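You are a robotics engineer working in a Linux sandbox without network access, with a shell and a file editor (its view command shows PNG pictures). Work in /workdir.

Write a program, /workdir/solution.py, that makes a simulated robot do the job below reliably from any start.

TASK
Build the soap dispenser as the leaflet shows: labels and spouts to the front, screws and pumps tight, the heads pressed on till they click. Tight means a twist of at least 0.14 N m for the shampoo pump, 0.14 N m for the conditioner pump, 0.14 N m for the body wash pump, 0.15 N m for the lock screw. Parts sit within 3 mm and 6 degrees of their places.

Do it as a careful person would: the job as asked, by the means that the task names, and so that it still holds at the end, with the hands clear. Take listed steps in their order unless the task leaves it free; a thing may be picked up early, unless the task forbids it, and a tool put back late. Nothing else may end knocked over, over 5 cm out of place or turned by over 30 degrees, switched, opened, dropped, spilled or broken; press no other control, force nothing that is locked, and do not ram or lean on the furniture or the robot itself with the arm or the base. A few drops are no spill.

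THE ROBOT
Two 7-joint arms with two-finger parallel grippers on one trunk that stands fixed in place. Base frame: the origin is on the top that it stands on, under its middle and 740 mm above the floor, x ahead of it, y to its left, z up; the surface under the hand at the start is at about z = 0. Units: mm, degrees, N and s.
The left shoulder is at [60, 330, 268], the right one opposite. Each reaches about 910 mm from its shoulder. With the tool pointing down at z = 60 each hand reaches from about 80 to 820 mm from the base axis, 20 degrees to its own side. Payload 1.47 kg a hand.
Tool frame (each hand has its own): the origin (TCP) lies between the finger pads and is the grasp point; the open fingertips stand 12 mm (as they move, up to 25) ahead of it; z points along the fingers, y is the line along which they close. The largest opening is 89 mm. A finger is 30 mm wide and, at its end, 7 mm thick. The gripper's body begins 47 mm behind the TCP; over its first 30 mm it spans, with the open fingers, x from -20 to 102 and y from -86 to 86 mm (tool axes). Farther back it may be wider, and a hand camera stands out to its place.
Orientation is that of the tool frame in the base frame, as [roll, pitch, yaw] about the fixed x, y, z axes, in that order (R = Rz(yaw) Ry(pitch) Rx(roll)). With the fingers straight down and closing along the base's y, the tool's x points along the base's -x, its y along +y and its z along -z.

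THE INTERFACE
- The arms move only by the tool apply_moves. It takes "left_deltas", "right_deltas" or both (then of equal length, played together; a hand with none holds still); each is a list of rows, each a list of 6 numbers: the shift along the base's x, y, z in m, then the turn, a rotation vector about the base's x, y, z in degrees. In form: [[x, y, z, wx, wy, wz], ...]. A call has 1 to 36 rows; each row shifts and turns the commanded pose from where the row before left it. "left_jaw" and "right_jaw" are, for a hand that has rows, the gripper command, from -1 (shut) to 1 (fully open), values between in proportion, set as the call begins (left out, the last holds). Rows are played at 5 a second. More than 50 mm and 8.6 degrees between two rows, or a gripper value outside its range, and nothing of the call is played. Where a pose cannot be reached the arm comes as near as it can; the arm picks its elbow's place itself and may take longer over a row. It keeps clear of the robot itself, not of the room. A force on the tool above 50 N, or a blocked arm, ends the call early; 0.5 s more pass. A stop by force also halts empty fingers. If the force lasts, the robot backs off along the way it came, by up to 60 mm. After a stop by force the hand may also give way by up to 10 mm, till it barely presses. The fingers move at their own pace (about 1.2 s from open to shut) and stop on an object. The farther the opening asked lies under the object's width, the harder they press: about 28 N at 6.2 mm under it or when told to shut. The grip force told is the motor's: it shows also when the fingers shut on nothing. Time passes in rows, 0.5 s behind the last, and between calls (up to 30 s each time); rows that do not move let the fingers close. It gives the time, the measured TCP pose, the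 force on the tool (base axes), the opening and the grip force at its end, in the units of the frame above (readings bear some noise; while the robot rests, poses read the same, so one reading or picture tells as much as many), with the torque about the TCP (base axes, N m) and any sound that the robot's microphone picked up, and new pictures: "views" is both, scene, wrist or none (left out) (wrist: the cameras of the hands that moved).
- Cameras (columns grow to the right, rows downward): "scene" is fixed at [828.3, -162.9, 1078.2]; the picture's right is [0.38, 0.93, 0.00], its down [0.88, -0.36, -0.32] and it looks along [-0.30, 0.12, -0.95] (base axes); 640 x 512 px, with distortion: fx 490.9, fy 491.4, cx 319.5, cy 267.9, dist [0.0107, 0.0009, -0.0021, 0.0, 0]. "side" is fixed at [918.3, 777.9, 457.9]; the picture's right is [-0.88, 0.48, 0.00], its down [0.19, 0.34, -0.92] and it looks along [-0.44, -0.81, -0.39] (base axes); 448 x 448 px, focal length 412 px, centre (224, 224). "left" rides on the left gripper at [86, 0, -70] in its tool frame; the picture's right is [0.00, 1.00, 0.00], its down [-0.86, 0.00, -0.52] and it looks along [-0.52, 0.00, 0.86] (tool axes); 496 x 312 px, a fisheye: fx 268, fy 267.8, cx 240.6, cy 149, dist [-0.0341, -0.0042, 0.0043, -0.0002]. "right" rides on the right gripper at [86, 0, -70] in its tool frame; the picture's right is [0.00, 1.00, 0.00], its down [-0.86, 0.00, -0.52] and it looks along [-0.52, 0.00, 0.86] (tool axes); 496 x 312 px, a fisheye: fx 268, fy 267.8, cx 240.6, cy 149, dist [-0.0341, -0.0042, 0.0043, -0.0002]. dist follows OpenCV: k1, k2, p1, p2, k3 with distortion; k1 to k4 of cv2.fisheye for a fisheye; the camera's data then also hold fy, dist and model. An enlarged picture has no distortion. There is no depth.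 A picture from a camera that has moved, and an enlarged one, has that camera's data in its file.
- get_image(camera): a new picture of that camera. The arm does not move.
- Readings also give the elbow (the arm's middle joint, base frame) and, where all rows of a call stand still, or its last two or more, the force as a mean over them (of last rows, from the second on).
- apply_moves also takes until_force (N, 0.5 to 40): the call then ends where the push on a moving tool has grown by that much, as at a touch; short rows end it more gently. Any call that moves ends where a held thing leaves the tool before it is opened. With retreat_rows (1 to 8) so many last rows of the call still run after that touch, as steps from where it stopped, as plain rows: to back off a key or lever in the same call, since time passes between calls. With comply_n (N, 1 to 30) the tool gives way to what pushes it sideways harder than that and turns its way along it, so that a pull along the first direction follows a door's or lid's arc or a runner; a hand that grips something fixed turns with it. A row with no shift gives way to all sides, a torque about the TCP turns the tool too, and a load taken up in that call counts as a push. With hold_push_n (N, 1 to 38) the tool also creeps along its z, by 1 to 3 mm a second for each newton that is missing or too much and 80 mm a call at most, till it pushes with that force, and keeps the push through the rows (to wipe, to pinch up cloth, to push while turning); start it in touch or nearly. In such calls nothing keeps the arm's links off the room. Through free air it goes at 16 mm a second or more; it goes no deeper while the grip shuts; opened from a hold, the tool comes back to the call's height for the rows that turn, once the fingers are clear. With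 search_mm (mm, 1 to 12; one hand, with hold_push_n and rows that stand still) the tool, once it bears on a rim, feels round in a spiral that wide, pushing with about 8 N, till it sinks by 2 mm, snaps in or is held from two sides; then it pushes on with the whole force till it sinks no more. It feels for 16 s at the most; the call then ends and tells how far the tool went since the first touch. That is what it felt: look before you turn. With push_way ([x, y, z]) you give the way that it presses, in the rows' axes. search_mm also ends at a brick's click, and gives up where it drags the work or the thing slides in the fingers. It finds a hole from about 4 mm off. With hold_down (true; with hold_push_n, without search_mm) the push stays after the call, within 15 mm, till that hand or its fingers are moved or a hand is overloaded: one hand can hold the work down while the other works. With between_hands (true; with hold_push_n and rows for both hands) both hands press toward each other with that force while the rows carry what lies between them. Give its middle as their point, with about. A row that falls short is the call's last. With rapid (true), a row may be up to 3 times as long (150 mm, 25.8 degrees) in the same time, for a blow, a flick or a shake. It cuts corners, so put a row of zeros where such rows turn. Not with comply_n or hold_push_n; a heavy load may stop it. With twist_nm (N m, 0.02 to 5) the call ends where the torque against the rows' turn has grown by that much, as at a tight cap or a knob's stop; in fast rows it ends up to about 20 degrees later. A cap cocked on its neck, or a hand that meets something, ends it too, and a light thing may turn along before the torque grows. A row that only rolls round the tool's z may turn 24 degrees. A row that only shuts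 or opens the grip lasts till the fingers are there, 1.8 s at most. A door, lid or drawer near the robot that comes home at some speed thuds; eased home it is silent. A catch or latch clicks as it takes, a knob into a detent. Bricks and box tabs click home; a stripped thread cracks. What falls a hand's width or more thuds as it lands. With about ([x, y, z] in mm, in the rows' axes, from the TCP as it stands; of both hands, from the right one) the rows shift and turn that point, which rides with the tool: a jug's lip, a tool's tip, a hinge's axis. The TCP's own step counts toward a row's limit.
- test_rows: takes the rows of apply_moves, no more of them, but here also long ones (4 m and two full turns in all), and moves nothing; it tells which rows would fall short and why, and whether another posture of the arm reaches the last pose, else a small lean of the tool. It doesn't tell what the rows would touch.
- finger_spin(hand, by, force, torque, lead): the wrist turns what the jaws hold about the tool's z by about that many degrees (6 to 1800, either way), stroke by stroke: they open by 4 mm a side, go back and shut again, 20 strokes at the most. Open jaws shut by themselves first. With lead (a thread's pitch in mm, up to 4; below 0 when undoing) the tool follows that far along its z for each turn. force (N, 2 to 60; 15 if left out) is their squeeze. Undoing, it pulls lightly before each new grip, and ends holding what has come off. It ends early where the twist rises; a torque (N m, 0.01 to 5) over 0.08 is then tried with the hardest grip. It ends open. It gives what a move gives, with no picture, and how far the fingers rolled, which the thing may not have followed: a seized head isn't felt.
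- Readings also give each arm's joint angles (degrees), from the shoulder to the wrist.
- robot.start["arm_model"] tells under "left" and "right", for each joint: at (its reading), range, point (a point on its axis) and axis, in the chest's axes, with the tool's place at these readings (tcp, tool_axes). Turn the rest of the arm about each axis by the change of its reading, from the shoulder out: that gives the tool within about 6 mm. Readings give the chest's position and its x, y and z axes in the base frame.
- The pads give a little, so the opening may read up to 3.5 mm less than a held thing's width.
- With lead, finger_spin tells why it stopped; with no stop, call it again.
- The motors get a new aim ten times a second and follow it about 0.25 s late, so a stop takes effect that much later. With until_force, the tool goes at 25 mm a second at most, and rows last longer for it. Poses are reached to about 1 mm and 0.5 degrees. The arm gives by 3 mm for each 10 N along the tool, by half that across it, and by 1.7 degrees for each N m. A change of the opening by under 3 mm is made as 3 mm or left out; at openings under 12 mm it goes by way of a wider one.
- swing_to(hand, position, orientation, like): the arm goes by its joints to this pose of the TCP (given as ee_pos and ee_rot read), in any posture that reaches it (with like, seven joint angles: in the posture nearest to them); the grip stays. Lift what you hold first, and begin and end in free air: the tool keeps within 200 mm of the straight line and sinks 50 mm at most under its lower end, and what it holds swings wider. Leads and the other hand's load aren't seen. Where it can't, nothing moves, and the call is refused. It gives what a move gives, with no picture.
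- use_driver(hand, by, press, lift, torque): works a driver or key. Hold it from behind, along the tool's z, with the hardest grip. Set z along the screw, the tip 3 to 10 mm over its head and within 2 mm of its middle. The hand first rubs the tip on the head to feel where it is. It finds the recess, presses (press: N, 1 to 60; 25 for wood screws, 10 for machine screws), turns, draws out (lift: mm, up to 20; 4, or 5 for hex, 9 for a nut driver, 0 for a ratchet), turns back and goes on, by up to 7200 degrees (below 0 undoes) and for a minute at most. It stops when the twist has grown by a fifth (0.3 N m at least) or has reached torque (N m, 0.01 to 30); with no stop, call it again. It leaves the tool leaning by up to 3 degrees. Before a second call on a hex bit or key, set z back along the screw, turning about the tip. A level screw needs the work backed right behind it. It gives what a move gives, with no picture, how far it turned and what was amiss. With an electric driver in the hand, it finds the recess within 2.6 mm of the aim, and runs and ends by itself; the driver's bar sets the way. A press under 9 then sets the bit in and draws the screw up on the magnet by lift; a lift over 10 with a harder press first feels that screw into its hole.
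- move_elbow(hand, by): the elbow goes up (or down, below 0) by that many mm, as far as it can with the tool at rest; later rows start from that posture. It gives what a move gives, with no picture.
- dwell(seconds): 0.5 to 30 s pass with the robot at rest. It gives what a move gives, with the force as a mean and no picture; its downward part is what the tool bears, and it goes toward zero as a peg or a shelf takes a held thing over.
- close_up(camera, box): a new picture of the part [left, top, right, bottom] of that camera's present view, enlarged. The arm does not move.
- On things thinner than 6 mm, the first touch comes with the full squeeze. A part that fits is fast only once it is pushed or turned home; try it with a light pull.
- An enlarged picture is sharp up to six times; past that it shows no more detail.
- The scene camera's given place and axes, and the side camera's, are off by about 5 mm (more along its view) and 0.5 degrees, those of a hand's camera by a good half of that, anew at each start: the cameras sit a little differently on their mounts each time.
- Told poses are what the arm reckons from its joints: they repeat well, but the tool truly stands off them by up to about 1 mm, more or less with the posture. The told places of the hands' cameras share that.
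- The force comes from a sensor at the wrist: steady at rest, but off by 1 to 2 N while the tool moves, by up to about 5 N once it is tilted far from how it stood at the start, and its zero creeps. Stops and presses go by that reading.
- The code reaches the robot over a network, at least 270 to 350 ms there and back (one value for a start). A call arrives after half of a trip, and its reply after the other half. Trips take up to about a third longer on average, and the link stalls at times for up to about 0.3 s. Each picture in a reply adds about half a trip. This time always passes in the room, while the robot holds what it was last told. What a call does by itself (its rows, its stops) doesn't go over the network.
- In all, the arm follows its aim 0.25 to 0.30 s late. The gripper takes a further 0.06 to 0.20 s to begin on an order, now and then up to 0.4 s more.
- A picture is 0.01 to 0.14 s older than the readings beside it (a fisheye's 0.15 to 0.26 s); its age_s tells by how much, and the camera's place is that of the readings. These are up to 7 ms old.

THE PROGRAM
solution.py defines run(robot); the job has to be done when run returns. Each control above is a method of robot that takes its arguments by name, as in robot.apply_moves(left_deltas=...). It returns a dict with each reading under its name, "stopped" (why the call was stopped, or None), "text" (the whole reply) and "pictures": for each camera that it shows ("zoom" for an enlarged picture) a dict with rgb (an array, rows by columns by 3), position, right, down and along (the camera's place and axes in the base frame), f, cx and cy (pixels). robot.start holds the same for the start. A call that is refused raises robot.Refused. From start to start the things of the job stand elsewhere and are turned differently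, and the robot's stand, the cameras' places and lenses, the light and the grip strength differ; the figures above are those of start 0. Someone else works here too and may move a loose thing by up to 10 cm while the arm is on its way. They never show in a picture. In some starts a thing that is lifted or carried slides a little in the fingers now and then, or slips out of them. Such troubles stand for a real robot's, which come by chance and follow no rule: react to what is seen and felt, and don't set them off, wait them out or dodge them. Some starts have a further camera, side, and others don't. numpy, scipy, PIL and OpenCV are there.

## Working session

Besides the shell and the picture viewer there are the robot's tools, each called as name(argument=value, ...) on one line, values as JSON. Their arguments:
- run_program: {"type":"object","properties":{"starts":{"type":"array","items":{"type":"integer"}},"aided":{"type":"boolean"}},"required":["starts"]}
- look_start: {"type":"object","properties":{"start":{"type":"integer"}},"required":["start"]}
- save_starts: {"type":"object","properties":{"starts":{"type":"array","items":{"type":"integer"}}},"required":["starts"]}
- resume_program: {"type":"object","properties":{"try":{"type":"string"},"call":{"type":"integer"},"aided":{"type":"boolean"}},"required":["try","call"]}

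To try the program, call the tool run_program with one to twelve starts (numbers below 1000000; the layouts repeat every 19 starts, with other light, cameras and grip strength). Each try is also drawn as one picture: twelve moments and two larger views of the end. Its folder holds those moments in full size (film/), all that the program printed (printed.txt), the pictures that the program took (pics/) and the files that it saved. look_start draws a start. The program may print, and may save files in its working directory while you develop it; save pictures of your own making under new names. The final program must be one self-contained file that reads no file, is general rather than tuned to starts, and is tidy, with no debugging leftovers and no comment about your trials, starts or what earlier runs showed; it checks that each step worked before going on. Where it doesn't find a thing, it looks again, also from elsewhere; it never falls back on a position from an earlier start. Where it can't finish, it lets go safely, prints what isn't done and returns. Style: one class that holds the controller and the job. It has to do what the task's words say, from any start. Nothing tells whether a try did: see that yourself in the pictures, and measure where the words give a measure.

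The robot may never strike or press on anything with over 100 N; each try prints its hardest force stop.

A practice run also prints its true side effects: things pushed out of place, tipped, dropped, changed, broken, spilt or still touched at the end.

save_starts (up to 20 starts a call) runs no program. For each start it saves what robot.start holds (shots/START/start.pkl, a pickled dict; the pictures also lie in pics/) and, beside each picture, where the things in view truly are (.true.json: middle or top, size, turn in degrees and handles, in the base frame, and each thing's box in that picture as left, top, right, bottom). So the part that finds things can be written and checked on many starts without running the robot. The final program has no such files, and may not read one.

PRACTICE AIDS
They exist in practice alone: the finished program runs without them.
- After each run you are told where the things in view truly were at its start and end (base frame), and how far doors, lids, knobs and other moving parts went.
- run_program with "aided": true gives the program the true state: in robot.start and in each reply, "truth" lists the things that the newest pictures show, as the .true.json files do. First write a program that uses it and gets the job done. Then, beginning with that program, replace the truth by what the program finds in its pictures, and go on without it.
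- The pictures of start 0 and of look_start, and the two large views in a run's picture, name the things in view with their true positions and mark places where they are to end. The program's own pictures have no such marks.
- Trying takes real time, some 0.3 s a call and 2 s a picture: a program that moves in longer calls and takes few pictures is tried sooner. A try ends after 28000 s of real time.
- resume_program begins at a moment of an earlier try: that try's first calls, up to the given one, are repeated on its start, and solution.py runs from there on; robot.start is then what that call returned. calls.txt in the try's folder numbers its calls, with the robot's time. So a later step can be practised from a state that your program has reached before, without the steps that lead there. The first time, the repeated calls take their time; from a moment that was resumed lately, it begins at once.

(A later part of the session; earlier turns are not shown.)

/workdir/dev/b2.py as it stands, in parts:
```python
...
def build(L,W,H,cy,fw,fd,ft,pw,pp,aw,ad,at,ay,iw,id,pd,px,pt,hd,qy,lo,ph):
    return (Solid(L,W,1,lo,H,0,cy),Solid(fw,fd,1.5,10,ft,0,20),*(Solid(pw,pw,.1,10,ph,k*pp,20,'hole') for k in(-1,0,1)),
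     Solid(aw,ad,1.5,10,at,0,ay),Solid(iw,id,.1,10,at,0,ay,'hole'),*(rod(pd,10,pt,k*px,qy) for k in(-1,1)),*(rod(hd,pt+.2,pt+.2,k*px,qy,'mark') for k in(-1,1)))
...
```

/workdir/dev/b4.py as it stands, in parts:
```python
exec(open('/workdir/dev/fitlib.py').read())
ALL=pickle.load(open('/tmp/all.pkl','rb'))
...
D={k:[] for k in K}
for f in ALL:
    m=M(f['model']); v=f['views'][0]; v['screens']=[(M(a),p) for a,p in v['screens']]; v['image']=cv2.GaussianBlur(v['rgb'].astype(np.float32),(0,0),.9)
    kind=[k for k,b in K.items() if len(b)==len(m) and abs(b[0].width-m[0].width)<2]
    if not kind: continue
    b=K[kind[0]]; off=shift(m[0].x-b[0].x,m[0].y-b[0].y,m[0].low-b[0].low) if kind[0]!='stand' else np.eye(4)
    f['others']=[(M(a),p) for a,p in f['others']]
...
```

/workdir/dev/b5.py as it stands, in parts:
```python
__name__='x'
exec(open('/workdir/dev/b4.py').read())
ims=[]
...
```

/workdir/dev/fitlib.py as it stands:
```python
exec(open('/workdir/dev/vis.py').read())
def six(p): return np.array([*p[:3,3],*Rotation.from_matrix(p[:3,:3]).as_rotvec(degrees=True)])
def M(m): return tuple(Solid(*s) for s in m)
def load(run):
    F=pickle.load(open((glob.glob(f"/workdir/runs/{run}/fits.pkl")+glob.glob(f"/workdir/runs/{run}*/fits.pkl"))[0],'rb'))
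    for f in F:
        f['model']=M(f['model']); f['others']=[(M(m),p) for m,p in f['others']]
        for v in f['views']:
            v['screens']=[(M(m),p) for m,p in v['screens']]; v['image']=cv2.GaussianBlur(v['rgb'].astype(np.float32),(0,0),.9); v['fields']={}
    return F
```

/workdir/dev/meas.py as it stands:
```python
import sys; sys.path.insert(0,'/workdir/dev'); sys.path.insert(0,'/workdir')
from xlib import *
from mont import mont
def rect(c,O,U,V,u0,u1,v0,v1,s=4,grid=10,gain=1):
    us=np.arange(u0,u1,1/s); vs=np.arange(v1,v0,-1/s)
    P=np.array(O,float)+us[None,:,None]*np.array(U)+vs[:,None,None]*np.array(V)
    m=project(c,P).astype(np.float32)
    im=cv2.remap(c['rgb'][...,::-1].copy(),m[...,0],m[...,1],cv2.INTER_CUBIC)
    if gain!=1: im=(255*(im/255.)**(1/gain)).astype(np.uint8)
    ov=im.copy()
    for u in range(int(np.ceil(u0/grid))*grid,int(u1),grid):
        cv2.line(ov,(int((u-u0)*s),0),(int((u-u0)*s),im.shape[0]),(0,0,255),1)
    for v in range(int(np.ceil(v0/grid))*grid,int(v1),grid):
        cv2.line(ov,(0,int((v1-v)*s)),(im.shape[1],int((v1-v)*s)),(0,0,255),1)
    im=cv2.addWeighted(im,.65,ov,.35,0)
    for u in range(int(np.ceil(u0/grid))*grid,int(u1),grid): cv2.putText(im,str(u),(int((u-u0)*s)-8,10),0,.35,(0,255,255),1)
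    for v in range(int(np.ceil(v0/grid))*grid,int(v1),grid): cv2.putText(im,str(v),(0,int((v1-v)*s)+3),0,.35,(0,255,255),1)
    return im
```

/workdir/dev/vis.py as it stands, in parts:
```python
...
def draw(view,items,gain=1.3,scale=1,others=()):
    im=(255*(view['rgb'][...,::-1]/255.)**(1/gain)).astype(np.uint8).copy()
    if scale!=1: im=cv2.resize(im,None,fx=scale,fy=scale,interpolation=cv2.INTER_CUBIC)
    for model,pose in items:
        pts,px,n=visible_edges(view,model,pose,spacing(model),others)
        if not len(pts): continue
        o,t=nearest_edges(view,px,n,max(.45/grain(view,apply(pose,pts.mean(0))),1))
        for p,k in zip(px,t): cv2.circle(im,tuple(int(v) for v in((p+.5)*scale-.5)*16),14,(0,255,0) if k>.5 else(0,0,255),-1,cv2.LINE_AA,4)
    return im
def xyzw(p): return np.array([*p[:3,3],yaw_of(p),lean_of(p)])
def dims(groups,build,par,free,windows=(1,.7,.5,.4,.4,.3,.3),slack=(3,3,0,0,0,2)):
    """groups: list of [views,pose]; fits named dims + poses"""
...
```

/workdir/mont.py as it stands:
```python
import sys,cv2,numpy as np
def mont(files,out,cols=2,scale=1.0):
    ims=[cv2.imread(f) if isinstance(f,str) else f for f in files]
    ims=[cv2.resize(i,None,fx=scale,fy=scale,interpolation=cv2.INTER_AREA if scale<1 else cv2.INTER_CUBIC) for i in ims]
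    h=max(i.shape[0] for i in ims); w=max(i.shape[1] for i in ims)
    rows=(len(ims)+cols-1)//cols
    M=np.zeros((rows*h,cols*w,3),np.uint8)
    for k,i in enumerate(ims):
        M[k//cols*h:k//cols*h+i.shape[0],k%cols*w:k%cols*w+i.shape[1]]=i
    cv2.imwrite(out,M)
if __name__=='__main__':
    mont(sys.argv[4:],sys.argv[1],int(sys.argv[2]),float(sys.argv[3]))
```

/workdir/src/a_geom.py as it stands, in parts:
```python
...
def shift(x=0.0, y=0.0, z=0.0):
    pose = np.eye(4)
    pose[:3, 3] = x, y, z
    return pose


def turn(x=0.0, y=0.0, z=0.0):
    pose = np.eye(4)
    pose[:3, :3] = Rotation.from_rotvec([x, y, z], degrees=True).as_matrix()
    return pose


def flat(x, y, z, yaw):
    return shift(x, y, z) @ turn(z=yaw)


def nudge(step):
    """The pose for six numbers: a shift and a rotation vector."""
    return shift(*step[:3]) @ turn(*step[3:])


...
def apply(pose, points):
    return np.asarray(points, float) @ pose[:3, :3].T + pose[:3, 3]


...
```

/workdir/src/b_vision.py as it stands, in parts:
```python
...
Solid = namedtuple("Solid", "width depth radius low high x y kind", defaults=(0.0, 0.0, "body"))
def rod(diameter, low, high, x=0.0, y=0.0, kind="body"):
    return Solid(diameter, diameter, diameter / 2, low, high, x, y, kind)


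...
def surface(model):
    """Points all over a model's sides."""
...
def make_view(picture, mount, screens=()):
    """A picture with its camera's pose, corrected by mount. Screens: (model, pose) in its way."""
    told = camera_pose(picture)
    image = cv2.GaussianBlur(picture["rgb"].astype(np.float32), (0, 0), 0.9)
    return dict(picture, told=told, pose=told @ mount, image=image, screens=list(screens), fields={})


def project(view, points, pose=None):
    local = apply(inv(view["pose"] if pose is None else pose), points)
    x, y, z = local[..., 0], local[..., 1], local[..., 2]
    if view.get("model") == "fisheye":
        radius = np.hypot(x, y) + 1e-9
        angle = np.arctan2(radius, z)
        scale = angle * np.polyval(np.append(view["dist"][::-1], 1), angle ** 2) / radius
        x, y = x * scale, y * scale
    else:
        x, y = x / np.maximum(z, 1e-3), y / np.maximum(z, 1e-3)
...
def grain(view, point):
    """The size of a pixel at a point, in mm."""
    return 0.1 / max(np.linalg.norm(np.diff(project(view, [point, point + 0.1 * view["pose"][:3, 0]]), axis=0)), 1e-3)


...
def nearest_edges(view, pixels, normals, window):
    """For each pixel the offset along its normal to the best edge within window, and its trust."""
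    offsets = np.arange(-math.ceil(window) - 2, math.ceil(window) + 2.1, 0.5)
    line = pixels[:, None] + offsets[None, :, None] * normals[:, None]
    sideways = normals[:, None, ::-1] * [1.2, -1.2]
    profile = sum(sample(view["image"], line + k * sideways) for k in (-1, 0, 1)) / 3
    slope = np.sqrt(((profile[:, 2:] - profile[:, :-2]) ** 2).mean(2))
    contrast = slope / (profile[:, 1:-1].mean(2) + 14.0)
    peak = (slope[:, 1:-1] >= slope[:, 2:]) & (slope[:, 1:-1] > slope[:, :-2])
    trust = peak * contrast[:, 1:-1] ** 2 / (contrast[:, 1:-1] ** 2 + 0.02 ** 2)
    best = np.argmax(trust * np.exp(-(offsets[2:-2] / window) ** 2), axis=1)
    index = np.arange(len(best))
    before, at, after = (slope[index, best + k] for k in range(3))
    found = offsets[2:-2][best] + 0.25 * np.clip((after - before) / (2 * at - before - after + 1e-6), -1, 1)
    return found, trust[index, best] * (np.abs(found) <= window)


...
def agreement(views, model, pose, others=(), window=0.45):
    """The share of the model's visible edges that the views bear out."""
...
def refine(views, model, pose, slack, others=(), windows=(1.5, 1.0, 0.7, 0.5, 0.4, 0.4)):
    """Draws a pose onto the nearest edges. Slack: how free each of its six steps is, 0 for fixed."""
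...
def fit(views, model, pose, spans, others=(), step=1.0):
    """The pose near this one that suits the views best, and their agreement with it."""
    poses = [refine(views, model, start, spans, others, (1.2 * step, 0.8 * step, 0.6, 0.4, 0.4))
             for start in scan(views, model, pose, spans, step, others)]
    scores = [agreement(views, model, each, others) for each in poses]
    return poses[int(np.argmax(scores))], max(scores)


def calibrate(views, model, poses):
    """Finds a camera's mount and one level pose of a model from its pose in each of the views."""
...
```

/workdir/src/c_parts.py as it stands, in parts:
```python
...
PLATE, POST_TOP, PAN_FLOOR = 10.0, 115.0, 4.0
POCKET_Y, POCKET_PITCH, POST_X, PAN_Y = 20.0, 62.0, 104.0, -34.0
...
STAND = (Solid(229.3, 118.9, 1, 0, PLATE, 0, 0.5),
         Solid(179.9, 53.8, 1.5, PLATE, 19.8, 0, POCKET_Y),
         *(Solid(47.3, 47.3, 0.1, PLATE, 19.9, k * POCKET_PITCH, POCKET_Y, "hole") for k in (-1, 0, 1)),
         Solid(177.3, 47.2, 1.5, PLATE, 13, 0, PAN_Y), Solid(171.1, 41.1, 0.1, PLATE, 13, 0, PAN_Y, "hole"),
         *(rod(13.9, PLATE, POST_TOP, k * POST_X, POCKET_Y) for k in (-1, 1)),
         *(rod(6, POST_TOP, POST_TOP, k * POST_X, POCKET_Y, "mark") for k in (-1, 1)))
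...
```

View /tmp/m.png

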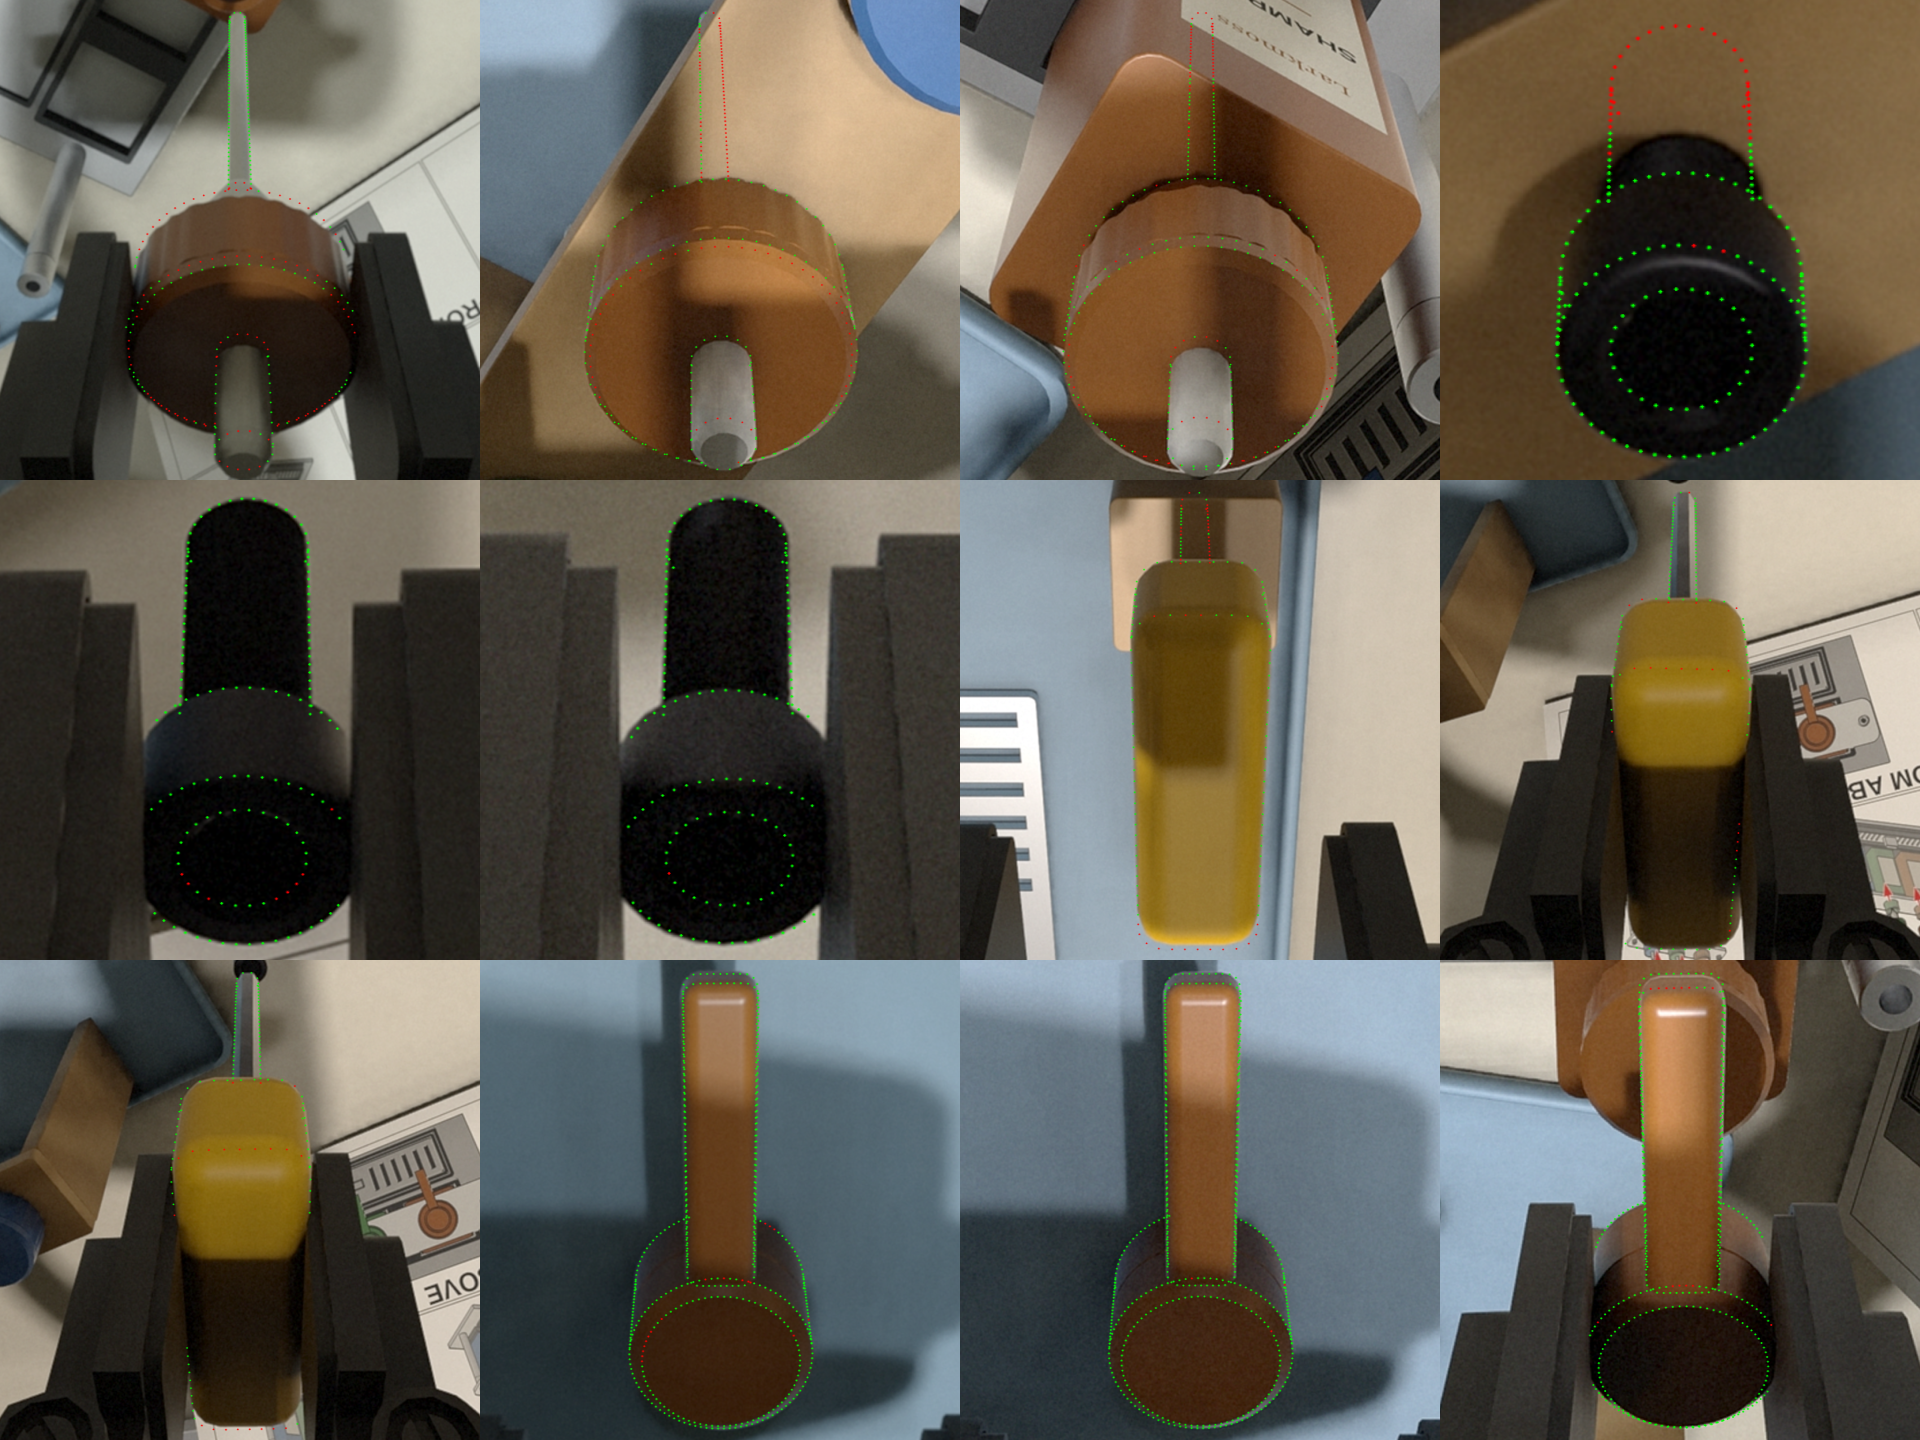

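```bash
cd /workdir && cat dev/m2.py dev/m3.py | cut -c1-260; python3 - <<'EOF'
import pickle,numpy as np
for r in('003_start1','004_start1'):
    P,T=pickle.load(open(f'/workdir/runs/{r}/pics.pkl','rb'))
    print(r,type(P),len(P))
    it=P.items() if isinstance(P,dict) else enumerate(P)
    for k,p in it:
        if isinstance(p,tuple): k,p=p[0],p[1]
        print(k,p['rgb'].shape[:2],np.round(p['position']),round(p['f']),end=' | ')
EOF
```

```text
exec(open('/workdir/dev/vis.py').read())
P,T=pickle.load(open('runs/004_start1/pics.pkl','rb'))
mount=pickle.load(open('dev/mount1_left.pkl','rb'))
import inspect
defaults=lambda f:{k:float(v.default) for k,v in inspect.signature(f).parameters.items()}
ims=[]
def go(name,build,idx,pose,free,cal=False,m=mount,show=None):
    par=defaults(build); V=[make_view(P[i],m) for i in idx]
    if cal: pose,m=calibrate(V,build(**par),pose,m,(4,4,3,3,2,2,1.5,1,1,.7,.5))
    else: pose,_=fit(V,build(**par),pose,(3,3,0,0,0,2))
    for it in range(2):
        g=[[V,pose]]; par=dims(g,build,par,free or list(par),windows=(1.5,1,.7,.5) if it==0 else(.5,.4,.3)); pose=g[0][1]
        if cal: pose,m=calibrate(V,build(**par),pose,m,(.7,.5,.5))
    print(name,xyzw(pose),m[:3,3],[round(agreement([v],build(**par),pose),2) for v in V])
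    for i in show: ims.append(draw(V[i],[(build(**par),pose)]))
    return m
def yoke(w=228,d=40,r=8,hd=26,hp=62.5,sd=7,sp=105): return (Solid(w,d,r,0,6),*[rod(hd,0,6,k*hp,0,'hole') for k in(-1,0,1)],*[rod(sd,0,6,k*sp,0,'hole') for k in(-1,1)])
mr=go('yoke',yoke,[1,2,3,4,6,7,17,18],flat(493,-310,14,89),None,True,np.eye(4),[0])
def pan(w=170,d=40,iw=164,id=34,fl=2,h=14): return (Solid(w,d,2,0,h),Solid(iw,id,.1,fl,h,0,0,'hole'))
go('pan',pan,[3,4,7,8,9,18],flat(568,-311,4,89),None,m=mr,show=[0])
def flask(w=46,r=5,sh=105,nd=24,h=126,bd=17): return (Solid(w,w,r,0,sh),rod(nd,sh,h),rod(bd,60,h,0,0,'hole'))
go('flask',flask,[11,12,14,15],flat(398,-224,4,89),None,m=mr,show=[0,3])
def grid(w=162,d=32,t=3,sw=5,sd=22,s0=20,sp=10.6,tw=26,td=8,th=23): return (Solid(w,d,1.5,0,t),Solid(tw,td,1.5,t,th),*[Solid(sw,sd,.1,0,t,s*(s0+k*sp),0,'hole') for s in(-1,1) for k in range(6)])
go('grid',grid,[20,21,26,27,38,39],flat(551,257,4,88),None,show=[0,4])
def head(d=22,h=18,sw=8,s0=10,s1=17,L=46): return (rod(d,0,h),Solid(sw,L-8,2,s0,s1,0,-(L+8)/2))
go('head',head,[22,28,33,38],flat(485,274,4,88)@shift(0,17.5),None,show=[0,1])
def pump(d=33,c0=105,c1=122,sd=7.5,h=139,td=4.5): return (rod(d,c0,c1),rod(sd,c1,h),rod(td,0,75))
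go('pump',pump,[32,33,35,36],flat(394,303,11,88),None,show=[0,2])
def block(w=70,d=22,h=12,hp=22,hd=10,h0=18,h1=24): return (Solid(w,d,2,0,h),*[rod(hd,h0,h1,k*hp) for k in(-1,1)],*[rod(6,h,h0,k*hp) for k in(-1,1)])
go('block',block,[23,29,39],flat(607.5,315,4,88),None,show=[2])
def key(w=56,d=18,r=4,h0=92,h=112,bw=30,bh=40,sd=5.5): return (Solid(w,d,r,h0,h),Solid(bw,bw,2,0,bh),rod(sd,bh,h0))
go('key',key,[30,40],flat(610,385,4,88),None,show=[1])
mont(ims,'pics/a.jpg',4,.95)
import sys; sys.path.insert(0,'dev')
exec(open('/workdir/dev/vis.py').read())
P,T=pickle.load(open('runs/004_start1/pics.pkl','rb'))
mount=pickle.load(open('dev/mount1_left.pkl','rb'))
import inspect
defaults=lambda f:{k:float(v.default) for k,v in inspect.signature(f).parameters.items()}
ims=[]
def go(name,build,idx,pose,free,cal=False,m=mount,show=None):
    par=defaults(build); V=[make_view(P[i],m) for i in idx]
    if cal: pose,m=calibrate(V,build(**par),pose,m,(4,4,3,3,2,2,1.5,1,1,.7,.5))
    else: pose,_=fit(V,build(**par),pose,(3,3,0,0,0,2))
    for it in range(2):
        g=[[V,pose]]; par=dims(g,build,par,free or list(par),windows=(1.5,1,.7,.5) if it==0 else(.5,.4,.3)); pose=g[0][1]
        if cal: pose,m=calibrate(V,build(**par),pose,m,(.7,.5,.5))
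    print(name,xyzw(pose),m[:3,3],[round(agreement([v],build(**par),pose),2) for v in V])
    for i in show: ims.append(draw(V[i],[(build(**par),pose)]))
    return m

def grid(w=162,d=32,t=3,sw=4.6,sd=22,s0=22,sp=10.5,tw=24,td=8,th=23): return (Solid(w,d,1.5,0,t),Solid(tw,td,1.5,t,th),*[Solid(sw,sd,.1,0,t,s*(s0+k*sp),0,'hole') for s in(-1,1) for k in range(6)])
go('grid',grid,[20,21,26,27,38,39],flat(551,257,4,88),None,show=[0,4])
def head(d=22,h=17,md=19,sw=8,s0=10.5,s1=16.5,L=46,mw=5,mz=17.5): return (rod(d,0,h),rod(md,18,18,0,0,'mark'),Solid(sw,L-8,1.5,s0,s1,0,-(L+8)/2))
go('head',head,[22,28,38],flat(485,274,4,88)@shift(0,17.5),None,show=[0,1])
def key(w=56,d=18,r=4,h0=93,h=111,bw=30,bh=40,sd=5.5): return (Solid(w,d,r,h0,h),Solid(bw,bw,2,0,bh),rod(sd,bh,h0))
go('key',key,[30],flat(610,385,4,88),None,show=[0])
def tray(w=280,d=270,r=10,h=10,iw=272,id=262,ir=6): return (Solid(w,d,r,0,h),Solid(iw,id,ir,4,h,0,0,'hole'))
from meas import rect
V=[make_view(p,mount) for p in P]
def fix(v): 
    c=dict(v); c.update(position=v['pose'][:3,3],right=v['pose'][:3,0],down=v['pose'][:3,1],along=v['pose'][:3,2]); return c
R=flat(0,0,0,88.2)[:3,:3]
import xlib
for i,z in[(29,10),(23,10),(39,10)]: ims.append(rect(fix(V[i]),[607.44,316,z],R[:,0],R[:,1],-30,30,-40,20,8.2,grid=5))
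c=fix(V[36]); ims.append(rect(c,[394,303,0],R[:,0],[0,0,1],-100,100,-20,160,2.48))
c=fix(V[35]); ims.append(rect(c,[394,303,0],R[:,0],[0,0,1],-35,35,85,155,7,grid=5))
c=fix(V[33]); ims.append(rect(c,[394,303,116],R[:,0],R[:,1],-100,100,-100,100,2.48))
c=fix(V[30]); ims.append(rect(c,[607.44,316,44],R[:,0],R[:,1],20,130,-55,55,4.5))
mont(ims,'pics/a.jpg',4,.95)
003_start1 <class 'list'> 24
0 (312, 496) [412. -25. 241.] 268 | 1 (496, 496) [412. -25. 241.] 711 | 2 (496, 496) [412. -25. 241.] 707 | 3 (496, 496) [412. -25. 241.] 850 | 4 (496, 496) [412. -25. 241.] 858 | 5 (312, 496) [462.  85. 269.] 268 | 6 (496, 496) [462.  85. 269.] 947 | 7 (496, 496) [462.  85. 269.] 728 | 8 (312, 496) [572.  36. 241.] 268 | 9 (496, 496) [572.  36. 241.] 705 | 10 (496, 496) [571.  36. 241.] 702 | 11 (496, 496) [571.  36. 241.] 1022 | 12 (496, 496) [571.  36. 241.] 1027 | 13 (312, 496) [523. -76. 270.] 268 | 14 (496, 496) [524. -76. 270.] 733 | 15 (496, 496) [523. -76. 270.] 955 | 16 (312, 496) [490.   4. 264.] 268 | 17 (496, 496) [490.   4. 264.] 772 | 18 (496, 496) [490.   4. 264.] 763 | 19 (496, 496) [490.   4. 264.] 910 | 20 (496, 496) [490.   4. 264.] 912 | 21 (512, 640) [1030.  137. 1354.] 705 | 22 (512, 640) [1030.  137. 1354.] 4198 | 23 (512, 640) [1030.  137. 1354.] 4214 | 004_start1 <class 'list'> 46
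0 (312, 496) [ 600. -310.  239.] 268 | 1 (496, 496) [ 600. -310.  239.] 829 | 2 (496, 496) [ 600. -310.  239.] 822 | 3 (496, 496) [ 600. -310.  239.] 811 | 4 (496, 496) [ 600. -310.  239.] 813 | 5 (312, 496) [ 468. -310.  217.] 268 | 6 (496, 496) [ 468. -310.  217.] 584 | 7 (496, 496) [ 468. -310.  217.] 576 | 8 (496, 496) [ 468. -310.  217.] 936 | 9 (496, 496) [ 468. -310.  217.] 936 | 10 (312, 496) [ 495. -224.  278.] 268 | 11 (496, 496) [ 495. -224.  278.] 984 | 12 (496, 496) [ 495. -224.  278.] 622 | 13 (312, 496) [ 618. -225.  164.] 268 | 14 (496, 496) [ 618. -225.  164.] 994 | 15 (496, 496) [ 618. -225.  164.] 637 | 16 (312, 496) [ 731. -220.  114.] 268 | 17 (496, 496) [ 731. -220.  115.] 1313 | 18 (496, 496) [ 731. -220.  115.] 992 | 19 (312, 496) [464. 307. 256.] 268 | 20 (496, 496) [464. 307. 256.] 1098 | 21 (496, 496) [464. 307. 256.] 1197 | 22 (496, 496) [464. 307. 256.] 1178 | 23 (496, 496) [464. 307. 256.] 1491 | 24 (496, 496) [464. 307. 256.] 738 | 25 (312, 496) [657. 307. 256.] 268 | 26 (496, 496) [657. 306. 256.] 1160 | 27 (496, 496) [657. 306. 256.] 1271 | 28 (496, 496) [657. 306. 256.] 1532 | 29 (496, 496) [657. 306. 256.] 1111 | 30 (496, 496) [657. 306. 256.] 478 | 31 (312, 496) [489. 303. 292.] 268 | 32 (496, 496) [490. 303. 292.] 1115 | 33 (496, 496) [490. 303. 292.] 537 | 34 (312, 496) [635. 303. 188.] 268 | 35 (496, 496) [635. 304. 188.] 1379 | 36 (496, 496) [635. 304. 189.] 647 | 37 (312, 496) [731. 292. 169.] 268 | 38 (496, 496) [731. 292. 168.] 1286 | 39 (496, 496) [731. 292. 168.] 964 | 40 (496, 496) [731. 292. 168.] 332 | 41 (448, 448) [1087. 1027.  636.] 589 | 42 (448, 448) [1087. 1027.  636.] 3142 | 43 (448, 448) [1087. 1027.  636.] 2838 | 44 (448, 448) [1087. 1027.  636.] 3519 | 45 (448, 448) [1087. 1027.  636.] 3519 | 
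```

```bash
cd /workdir && python3 - <<'EOF'
s=open('src/b_vision.py').read()
s=s.replace('''    image = cv2.GaussianBlur(picture["rgb"].astype(np.float32), (0, 0), 0.9)
    return dict(picture, told=told, pose=told @ mount, image=image, screens=list(screens), fields={})
''','''    image = cv2.GaussianBlur(picture["rgb"].astype(np.float32), (0, 0), 0.9)
    noise = float(np.quantile(np.sqrt((np.diff(image, axis=1) ** 2).mean(2)), 0.4))
    return dict(picture, told=told, pose=told @ mount, image=image, noise=noise, screens=list(screens), fields={})


def shrunk(picture, factor):
    """An enlarged picture with fewer pixels, and so with less noise."""
    if factor >= 1:
        return picture
    rgb = cv2.resize(picture["rgb"].astype(np.float32), None, fx=factor, fy=factor, interpolation=cv2.INTER_AREA)
    return dict(picture, rgb=rgb, f=picture["f"] * factor, fy=picture.get("fy", picture["f"]) * factor,
                **{key: (picture[key] + 0.5) * factor - 0.5 for key in ("cx", "cy")})
''')
s=s.replace('''    contrast = slope / (profile[:, 1:-1].mean(2) + 14.0)
''','''    faint = 0.02 * (profile[:, 2:-2].mean(2) + 14.0) + view["noise"]
''').replace('''    trust = peak * contrast[:, 1:-1] ** 2 / (contrast[:, 1:-1] ** 2 + 0.02 ** 2)
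''','''    trust = peak * slope[:, 1:-1] ** 2 / (slope[:, 1:-1] ** 2 + faint ** 2)
''')
open('src/b_vision.py','w').write(s)
s=open('dev/vis.py').read()
s=s.replace("(view['rgb'][...,::-1]/255.)","(np.clip(view['rgb'][...,::-1],0,255)/255.)")
s+='''
def review(v,at=None):
    """a stored view made ready again"""
    pose=v['pose']; sc=[(tuple(Solid(*s) for s in m),p) for m,p in v['screens']]
    pic={k:x for k,x in v.items() if k not in('image','fields')}
    if at is not None and pic.get('model') is None: pic=shrunk(pic,grain(v,at)/.12)
    w=make_view(pic,np.eye(4),sc); w['pose']=pose; return w
'''
open('dev/vis.py','w').write(s)
s=open('dev/fitlib.py').read()
s=s.replace("""        for v in f['views']:
            v['screens']=[(M(m),p) for m,p in v['screens']]; v['image']=cv2.GaussianBlur(v['rgb'].astype(np.float32),(0,0),.9); v['fields']={}
""","""        f['views']=[review(v) for v in f['views']]
""")
open('dev/fitlib.py','w').write(s)
s=open('dev/b4.py').read()
s=s.replace("""v=f['views'][0]; v['screens']=[(M(a),p) for a,p in v['screens']]; v['image']=cv2.GaussianBlur(v['rgb'].astype(np.float32),(0,0),.9)""","v=review(f['views'][0],apply(f['pose'],surface(m).mean(0)))")
open('dev/b4.py','w').write(s)
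EOF
cat > dev/b6.py <<'EOF'
__name__='x'
exec(open('/workdir/dev/b4.py').read())
print('noise',np.round([d[2]['noise'] for d in D['flask'][::5]],2),np.round([d[2]['noise'] for d in D['screw']],2))
P,T=pickle.load(open('runs/003_start1/pics.pkl','rb'))
V=[make_view(P[i],nudge([-1.2,.6,-.8,.15,0,0])) for i in(1,2,6,7,9,10,14,15,17,18)]
st=flat(491.7,5.8,0,111.4)
for it in range(2):
    poses=[refine([v],STAND,fit([v],STAND,st,(2,2,2,0,0,1),step=.7)[0],(2,2,2,1,1,1)) for v in V]; st,mount=calibrate(V,STAND,poses)
    for v in V: v['pose']=v['told']@mount
print(six(mount),xyzw(st),np.array([p[2,3] for p in poses]))
P,T=pickle.load(open('runs/004_start1/pics.pkl','rb'))
import inspect
defaults=lambda f:{k:float(v.default) for k,v in inspect.signature(f).parameters.items()}
ims=[]
def go(name,build,idx,pose,m,extra=(),show=(),yaw=2):
    par=defaults(build); V=[make_view(P[i],m) for i in idx]; pose,_=fit(V,build(**par),pose,(3,3,0,0,0,yaw))
    g=[[V,pose]]+list(extra); print(name,end=' '); par=dims(g,build,par,list(par),windows=(1.5,1,.7,.5,.5,.4,.3),slack=(3,3,0,0,0,yaw)); pose=g[0][1]
    print('   ',xyzw(pose),[round(agreement([v],build(**par),p),2) for vs,p in g for v in vs])
    for i in show: ims.append(cv2.resize(draw(V[i],[(build(**par),pose)]),(496,496)))
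mr=nudge([-1.28,.89,1.75,-.13,-.1,-.02])
def yoke(w=228,d=40,r=8,hd=26.6,hp=62,sd=7,sp=104,t=6): return (Solid(w,d,r,0,t),*[rod(hd,0,t,k*hp,0,'hole') for k in(-1,0,1)],*[rod(sd,0,t,k*sp,0,'hole') for k in(-1,1)])
go('yoke',yoke,[1,2,3,4,6,7,17,18],flat(493,-310,14,89),mr,show=[0])
def pan(w=170,d=40,iw=164.4,id=34.4,fl=4,h=14): return (Solid(w,d,2,0,h),Solid(iw,id,.1,fl,h,0,0,'hole'))
go('pan',pan,[3,4,7,8,9,18],flat(568,-311,4,89),mr,show=[0])
def flask(w=46,r=5,sh=105,nd=24.6,h=126,bd=17,lo=0): return (Solid(w,w,r,lo,sh),rod(nd,sh,h),rod(bd,h,h,0,0,'mark'))
go('flask',flask,[11,12,14,15],flat(398,-224,4,89),mr,show=[3])
def grid(w=162,d=32,t=3,sw=4.4,sd=22,s0=22,sp=10.5,tw=24,td=8,th=23): return (Solid(w,d,1.5,0,t),Solid(tw,td,1.5,t,th),*[Solid(sw,sd,.1,t,t,s*(s0+k*sp),0,'mark') for s in(-1,1) for k in range(6)])
go('grid',grid,[20,21,26,27,38,39],flat(551,257,4,88),mount,show=[4])
def head(d=22,h=16.5,m=19,mh=18,l=46,w=7.8,a=12,b=17): return (rod(d,0,h),rod(m,mh,mh,kind='mark'),Solid(l-10,w,1.5,a,b,(l+10)/2,0))
go('head',head,[22,28,33,38],flat(485,274,4,88)@shift(0,17.5)@turn(z=-90),mount,show=[3])
def pump(t=4.1,cl=105,ch=121,cd=33,md=30.5,mh=122.5,sd=7.2,st=137,td=4.5,th=138.5): return (rod(t,0,70),rod(cd,cl,ch),rod(md,mh,mh,kind='mark'),rod(sd,mh,st),rod(td,th,th,kind='mark'))
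go('pump',pump,[32,33,35,36],flat(394,303,11,88),mount,show=[0,2],yaw=0)
def block(w=72,d=22,h=12,hp=22,hd=10,h0=18,h1=23.5): return (Solid(w,d,2,0,h),*[rod(hd,h0,h1,k*hp) for k in(-1,1)],*[rod(6,h,h0,k*hp) for k in(-1,1)])
go('block',block,[23,29,39],flat(607.5,315,4,88),mount,show=[2])
cv2.imwrite('/tmp/m.png',np.vstack([np.hstack(ims[:4]),np.hstack(ims[4:8])]))
EOF
time python3 dev/b6.py
```

```text
noise [0.29 0.56 0.37 0.37 0.28 0.3  0.39 0.3  0.3 ] [0.34 0.3  0.38 0.46 0.53 0.44 0.54 0.64 0.53 0.44]
[-2.52 -0.33 -0.59 -0.01  0.28 -0.44] [491.78   5.72   0.   111.91   0.  ] [ 0.68  2.09  0.36  0.14  0.16 -0.2   0.73  0.66  0.69  0.91]
yoke {'w': 227.23, 'd': 39.55, 'r': 8.28, 'hd': 27.0, 'hp': 61.95, 'sd': 7.33, 'sp': 103.98, 't': 6.08} rms px 0.41
    [ 493.52 -310.09   14.     89.49    0.  ] [0.88, 0.94, 0.94, 0.91, 0.94, 0.95, 0.83, 0.88]
pan {'w': 169.75, 'd': 39.68, 'iw': 164.09, 'id': 34.28, 'fl': 4.32, 'h': 14.21} rms px 0.46
    [ 568.55 -310.7     4.     89.4     0.  ] [0.88, 0.95, 0.85, 0.88, 0.73, 0.85]
flask {'w': 45.77, 'r': 4.86, 'sh': 104.42, 'nd': 24.96, 'h': 126.35, 'bd': 17.71, 'lo': 0.96} rms px 0.56
    [ 399.52 -224.03    4.     89.43    0.  ] [0.92, 0.8, 0.68, 0.65]
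grid {'w': 161.76, 'd': 31.94, 't': 3.32, 'sw': 4.5, 'sd': 21.85, 's0': 21.87, 'sp': 10.48, 'tw': 23.95, 'td': 7.6, 'th': 22.96} rms px 0.5
    [550.93 257.48   4.    88.48   0.  ] [0.85, 0.67, 0.51, 0.68, 0.89, 0.88]
head {'d': 22.04, 'h': 16.07, 'm': 19.09, 'mh': 17.81, 'l': 45.75, 'w': 7.93, 'a': 12.46, 'b': 16.03} rms px 0.54
    [467.67 275.01   4.    -1.55   0.  ] [0.91, 0.84, 0.22, 0.86]
pump {'t': 4.25, 'cl': 105.54, 'ch': 121.25, 'cd': 32.77, 'md': 29.86, 'mh': 122.97, 'sd': 7.39, 'st': 137.53, 'td': 5.02, 'th': 139.32} rms px 0.46
    [393.64 303.05  11.    88.     0.  ] [0.77, 0.75, 0.55, 0.54]
block {'w': 71.72, 'd': 21.82, 'h': 11.76, 'hp': 22.0, 'hd': 9.42, 'h0': 17.74, 'h1': 24.1} rms px 0.49
    [606.87 316.07   4.    88.31   0.  ] [0.91, 0.84, 0.48]
real	0m18.820s
user	0m20.160s
sys	0m2.169s
```

```bash
cd /workdir && python3 - <<'EOF'
s=open('src/c_parts.py').read()
a=s.index('PAN = '); b=s.index('BLOCK = ')
s=s[:a]+'''PAN = (Solid(169.8, 39.8, 2, 0, 14), Solid(164.2, 34.3, 0.1, PAN_FLOOR, 14, 0, 0, "hole"))
GRID = (Solid(161.8, 32, 1.5, 0, 3), Solid(24, 7.7, 1.5, 3, 23),
        *(Solid(4.5, 21.9, 0.1, 3, 3, side * (21.9 + 10.5 * k), 0, "mark") for side in (-1, 1) for k in range(6)))
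FLASK = (Solid(45.8, 45.8, 4.9, 0.7, 104.7), rod(24.8, 104.7, 126), rod(17.4, 126, 126, kind="mark"))
YOKE = (Solid(227.4, 39.7, 8.2, 0, 6), *(rod(27, 0, 6, k * POCKET_PITCH, 0, "hole") for k in (-1, 0, 1)),
        *(rod(7.3, 0, 6, k * POST_X, 0, "hole") for k in (-1, 1)))
SCREW = (rod(6, 0.3, 18), rod(9.9, 18, 23.5))
PUMP = (rod(4.2, 0, 82), rod(13, 92, 105), rod(32.8, 105.4, 121.2), rod(30, 123, 123, kind="mark"),
        rod(7.3, 123, 137.5), rod(5, 139, 139, kind="mark"))
HEAD = (rod(22, 0, 16), rod(19, 17.8, 17.8, kind="mark"), Solid(36, 7.9, 1.5, 12.5, 16, 28, 0))
KEY = (rod(5.6, 0, 94), Solid(55.5, 17.5, 4, 94.3, 110.3))
'''+s[b:]
open('src/c_parts.py','w').write(s)
s=open('dev/b4.py').read()
s=s.replace("len(b)==len(m) and abs(b[0].width-m[0].width)<2]","abs(b[0].width-m[0].width)<1.5 and abs(b[0].high-b[0].low-m[0].high+m[0].low)<3]")
s=s.replace("m[0].low-b[0].low)","m[0].low)")
open('dev/b4.py','w').write(s)
EOF
python3 dev/b4.py pump head screw key pan grid| cut -c1-150
```

```text
pump pre start1 23 zfix [-0.21 -0.08] 0.6 zfree [ 0.33 -0.1   0.99] 0.62 tilt [0.05 0.15 1.81] 0.62
pump hand start1 24 zfix [0.44 0.33] 0.85 zfree [-0.12  0.33 -0.68] 0.84 tilt [-0.08  0.11  1.24] 0.83
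pump pre start3 23 zfix [-0.38  0.07] 0.67 zfree [-0.22  0.07  0.29] 0.67 tilt [ 0.06  0.31 -1.26] 0.67
pump hand start3 24 zfix [-1.01  0.28] 0.85 zfree [-1.7   0.3  -0.79] 0.86 tilt [0.04 0.46 0.01] 0.86
head pre start1 28 zfix [-0.33 -0.  ] 0.86 zfree [ 0.04 -0.02  0.59] 0.87 tilt [ 0.45 -0.02  0.12] 0.87
head pre start3 28 zfix [-0.35  0.04] 0.89 zfree [-0.13  0.04  0.39] 0.89 tilt [0.17 0.07 0.2 ] 0.89
head hand start3 29 zfix [1.24 0.33] 0.88 zfree [ 0.72  0.32 -0.58] 0.87 tilt [0.33 0.02 0.65] 0.87
screw pre start0 9 zfix [ 0.09 -0.1 ] 0.64 zfree [-0.74 -0.09 -1.38] 0.65 tilt [-0.28  2.3   0.02] 0.68
screw hand start0 10 zfix [ 0.25 -0.08] 0.84 zfree [-1.08 -0.11 -1.38] 0.9 tilt [-0.63 -1.79 -1.85] 0.92
screw pre start4 9 zfix [-0.13 -0.03] 0.67 zfree [-1.31  0.01 -1.74] 0.69 tilt [-0.69 -1.13  0.03] 0.68
screw hand start4 10 zfix [-1.26  0.3 ] 0.9 zfree [-2.11  0.31 -0.91] 0.9 tilt [-0.96  1.8  -0.02] 0.91
screw pre start4 9 zfix [ 0.23 -0.  ] 0.72 zfree [-0.84  0.04 -1.62] 0.74 tilt [ 0.04 -1.49  1.87] 0.75
key pre start0 14 zfix [-0.38 -0.13] 0.62 zfree [-0.76 -0.11 -1.11] 0.66 tilt [ 0.01 -0.2  -0.16] 0.64
key hand start0 15 zfix [-0.44 -0.62] 0.75 zfree [-0.8  -0.64 -0.4 ] 0.77 tilt [ 0.13  0.19 -1.66] 0.78
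key hand start0 17 zfix [0.19 0.39] 0.79 zfree [-0.46  0.32 -1.03] 0.83 tilt [-0.03  0.23  1.1 ] 0.83
key pre start4 14 zfix [0.76 0.02] 0.65 zfree [-0.77 -0.02 -1.49] 0.69 tilt [ 0.35  0.18 -0.01] 0.72
key hand start4 15 zfix [-0.4   0.13] 0.72 zfree [-0.66  0.14 -0.55] 0.73 tilt [ 0.05 -0.13  0.21] 0.71
key hand start4 17 zfix [-0.63 -0.35] 0.82 zfree [-0.36 -0.35  0.28] 0.83 tilt [-0.1  -0.15 -0.76] 0.82
pan pre start21 18 zfix [-1.19  0.19] 0.87 zfree [-0.64  0.27  0.5 ] 0.83 tilt [-0.93 -0.06 -0.08] 0.85
pan hand start21 19 zfix [-1.14  0.41] 0.88 zfree [-1.13  0.78  0.9 ] 0.85 tilt [ 0.4  -0.43 -0.21] 0.91
pan pre start27 18 zfix [-0.64 -0.27] 0.87 zfree [-0.65 -0.29  0.17] 0.88 tilt [-0.28  0.4   0.14] 0.87
pan hand start27 19 zfix [-0.1  -0.19] 0.89 zfree [-0.14 -0.22  0.1 ] 0.9 tilt [-0.32 -0.17 -0.1 ] 0.89
pan pre start28 18 zfix [-1.16 -0.28] 0.81 zfree [-0.58 -0.23 -0.15] 0.84 tilt [-0.03 -0.05 -0.02] 0.84
pan hand start28 19 zfix [-1.04 -0.33] 0.84 zfree [-1.03 -0.3  -0.06] 0.85 tilt [-0.04 -0.46 -0.43] 0.79
pan pre start5 18 zfix [-0.86 -0.21] 0.78 zfree [-0.83 -0.16 -0.39] 0.8 tilt [0.21 0.5  0.24] 0.8
pan hand start5 19 zfix [-0.64 -0.45] 0.83 zfree [-0.7   0.24 -1.75] 0.84 tilt [ 0.02 -0.29 -0.02] 0.84
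pan pre start25 18 zfix [-0.6  -0.13] 0.57 zfree [-0.61 -0.2   3.52] 0.58 tilt [-0.1   0.08  0.  ] 0.58
pan pre start26 18 zfix [-1.02 -0.09] 0.85 zfree [-0.99 -0.13  0.25] 0.86 tilt [-0.77  0.67  0.05] 0.88
pan hand start26 19 zfix [-2.01  0.5 ] 0.85 zfree [-2.01  0.36  0.46] 0.85 tilt [-0.82  0.17 -0.25] 0.86
grid pre start21 23 zfix [-0.31 -0.05] 0.84 zfree [-0.2  -0.07  0.47] 0.87 tilt [ 0.12 -0.32 -0.08] 0.87
grid hand start21 24 zfix [-0.01 -0.21] 0.9 zfree [ 0.02 -0.23  0.21] 0.91 tilt [-0.92  0.06 -0.63] 0.9
grid pre start27 23 zfix [-0.34 -0.05] 0.91 zfree [-0.37 -0.06 -0.09] 0.92 tilt [-0.25  0.27 -0.01] 0.91
grid hand start27 24 zfix [-0.17  0.02] 0.86 zfree [-0.56  0.33 -1.18] 0.92 tilt [-0.19  0.21  0.4 ] 0.91
grid pre start28 23 zfix [-0.24 -1.11] 0.87 zfree [-0.25 -1.13 -0.05] 0.87 tilt [ 0.41  0.11 -0.06] 0.86
grid hand start28 24 zfix [0.07 0.6 ] 0.9 zfree [ 0.03  0.69 -0.18] 0.89 tilt [-0.26  0.48  0.23] 0.91
grid pre start5 23 zfix [-0.32  0.01] 0.8 zfree [-0.19 -0.    0.58] 0.88 tilt [-0.05  0.29 -0.08] 0.87
grid hand start5 24 zfix [0.42 0.27] 0.92 zfree [0.48 0.31 0.33] 0.93 tilt [-0.15 -0.03  0.22] 0.92
grid pre start26 23 zfix [-0.28  0.04] 0.89 zfree [-0.32  0.04 -0.19] 0.91 tilt [0.31 0.34 0.01] 0.91
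```

```bash
cd /workdir && grep -h -A1 "finger_spin" runs/011_start*/log.txt | sed -E "s/ +/ /g; s/ J \[[^]]*\]//" | cut -c1-330 | tail -14; python3 - <<'EOF'
import pickle,json,numpy as np,math
for k in range(19):
    T={}
    for c in('scene','side','left','right'):
        try: L=json.load(open(f'shots/{k}/pics/000_{c}.true.json'))
        except: continue
        L=L if isinstance(L,list) else L['things']
        for t in L: T[t['name']]=t
    st=T['dispenser stand']['centre']; lf=T.get('soap dispenser leaflet')
    s=''
    if 'hex key' in T:
        key=T['hex key']; a=math.radians(key['yaw']); R=np.array([[math.cos(a),math.sin(a)],[-math.sin(a),math.cos(a)]])
        s=[(R@(np.array(T[n]['centre'][:2])-key['centre'][:2])).round().astype(int).tolist() for n in T if n.endswith('pump') or 'grid' in n or 'head' in n]
    print(k,'leaf-stand',lf and (np.array(lf['centre'])-[st[0],st[1],0]).astype(int).tolist(),lf and lf['yaw'],lf['size'] if k==0 else '',[(n,t['centre'][:2],t['yaw'],t['size']) for n,t in T.items() if 'tray' in n or 'towel' in n] if k<2 else '',s)
EOF
```

```text
[30 252] l finger_spin {'hand': 'left', 'by': 360, 'lead': 1.0, 'force': 15} t104 [548. 80.3 157.5] y-38 l2.2 F [-0.3 0.5 1. ] T [-0.05 0. 0.01] gap 0.0 21.9 the grip shut on n {'fingers rolled': 180.0, 'strokes': 2}
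[30 252] TEXT fingers rolled: 180.0 / strokes: 2 / stopped: the grip shut on nothing
--
[32 441] l finger_spin {'hand': 'left', 'by': 1440, 'lead': 1.0, 'force': 15, 'torque': 0.18} t177 [549.1 81. 152.9] y94 l2.5 F [ 0. 0.4 -0.4] T [-0.07 0.01 0.01] gap 12.7 0.1 it turns too hard, {'fingers rolled': 522.0, 'strokes': 6}
[32 441] TEXT fingers rolled: 522.0 / strokes: 6 / stopped: it turns too hard, or the strokes slip, at about 0.09 N m
--
[34 600] l finger_spin {'hand': 'left', 'by': 1440, 'lead': 1.0, 'force': 15, 'torque': 0.18} t238 [549. 81.2 150.5] y257 l2.5 F [ 0.1 0.2 -0.4] T [-0.03 0.01 0.01] gap 14.9 0.0 {'fingers rolled': 917.0, 'strokes': 7}
[34 600] TEXT fingers rolled: 917.0 / strokes: 7
--
[36 765] l finger_spin {'hand': 'left', 'by': 1440, 'lead': 1.0, 'force': 15, 'torque': 0.18} t302 [548.7 81.3 148.1] y147 l2.2 F [-0.1 0.4 -0.3] T [-0.07 -0.02 0. ] gap 15.9 0.2 {'fingers rolled': 1010.0, 'strokes': 7}
[36 765] TEXT fingers rolled: 1010.0 / strokes: 7Traceback (most recent call last):
  File "<stdin>", line 14, in <module>
TypeError: 'NoneType' object is not subscriptable
```

```bash
cd /workdir && python3 mont.py /tmp/m.png 3 1 runs/012_start25/fit018.jpg runs/012_start25/pics/006_zoom.png runs/012_start25/pics/008_zoom.png && ls runs/012_start25/pics | head -20 | tr '\n' ' '
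```

```text
[ WARN:0@0.024] global loadsave.cpp:275 findDecoder imread_('runs/012_start25/pics/008_zoom.png'): can't open/read file: check file path/integrity
Traceback (most recent call last):
  File "/workdir/mont.py", line 12, in <module>
    mont(sys.argv[4:],sys.argv[1],int(sys.argv[2]),float(sys.argv[3]))
    ~~~~^^^^^^^^^^^^^^^^^^^^^^^^^^^^^^^^^^^^^^^^^^^^^^^^^^^^^^^^^^^^^^
  File "/workdir/mont.py", line 4, in mont
    ims=[cv2.resize(i,None,fx=scale,fy=scale,interpolation=cv2.INTER_AREA if scale<1 else cv2.INTER_CUBIC) for i in ims]
         ~~~~~~~~~~^^^^^^^^^^^^^^^^^^^^^^^^^^^^^^^^^^^^^^^^^^^^^^^^^^^^^^^^^^^^^^^^^^^^^^^^^^^^^^^^^^^^^^^
cv2.error: OpenCV(4.12.0) /io/opencv/modules/imgproc/src/resize.cpp:4208: error: (-215:Assertion failed) !ssize.empty() in function 'resize'
```

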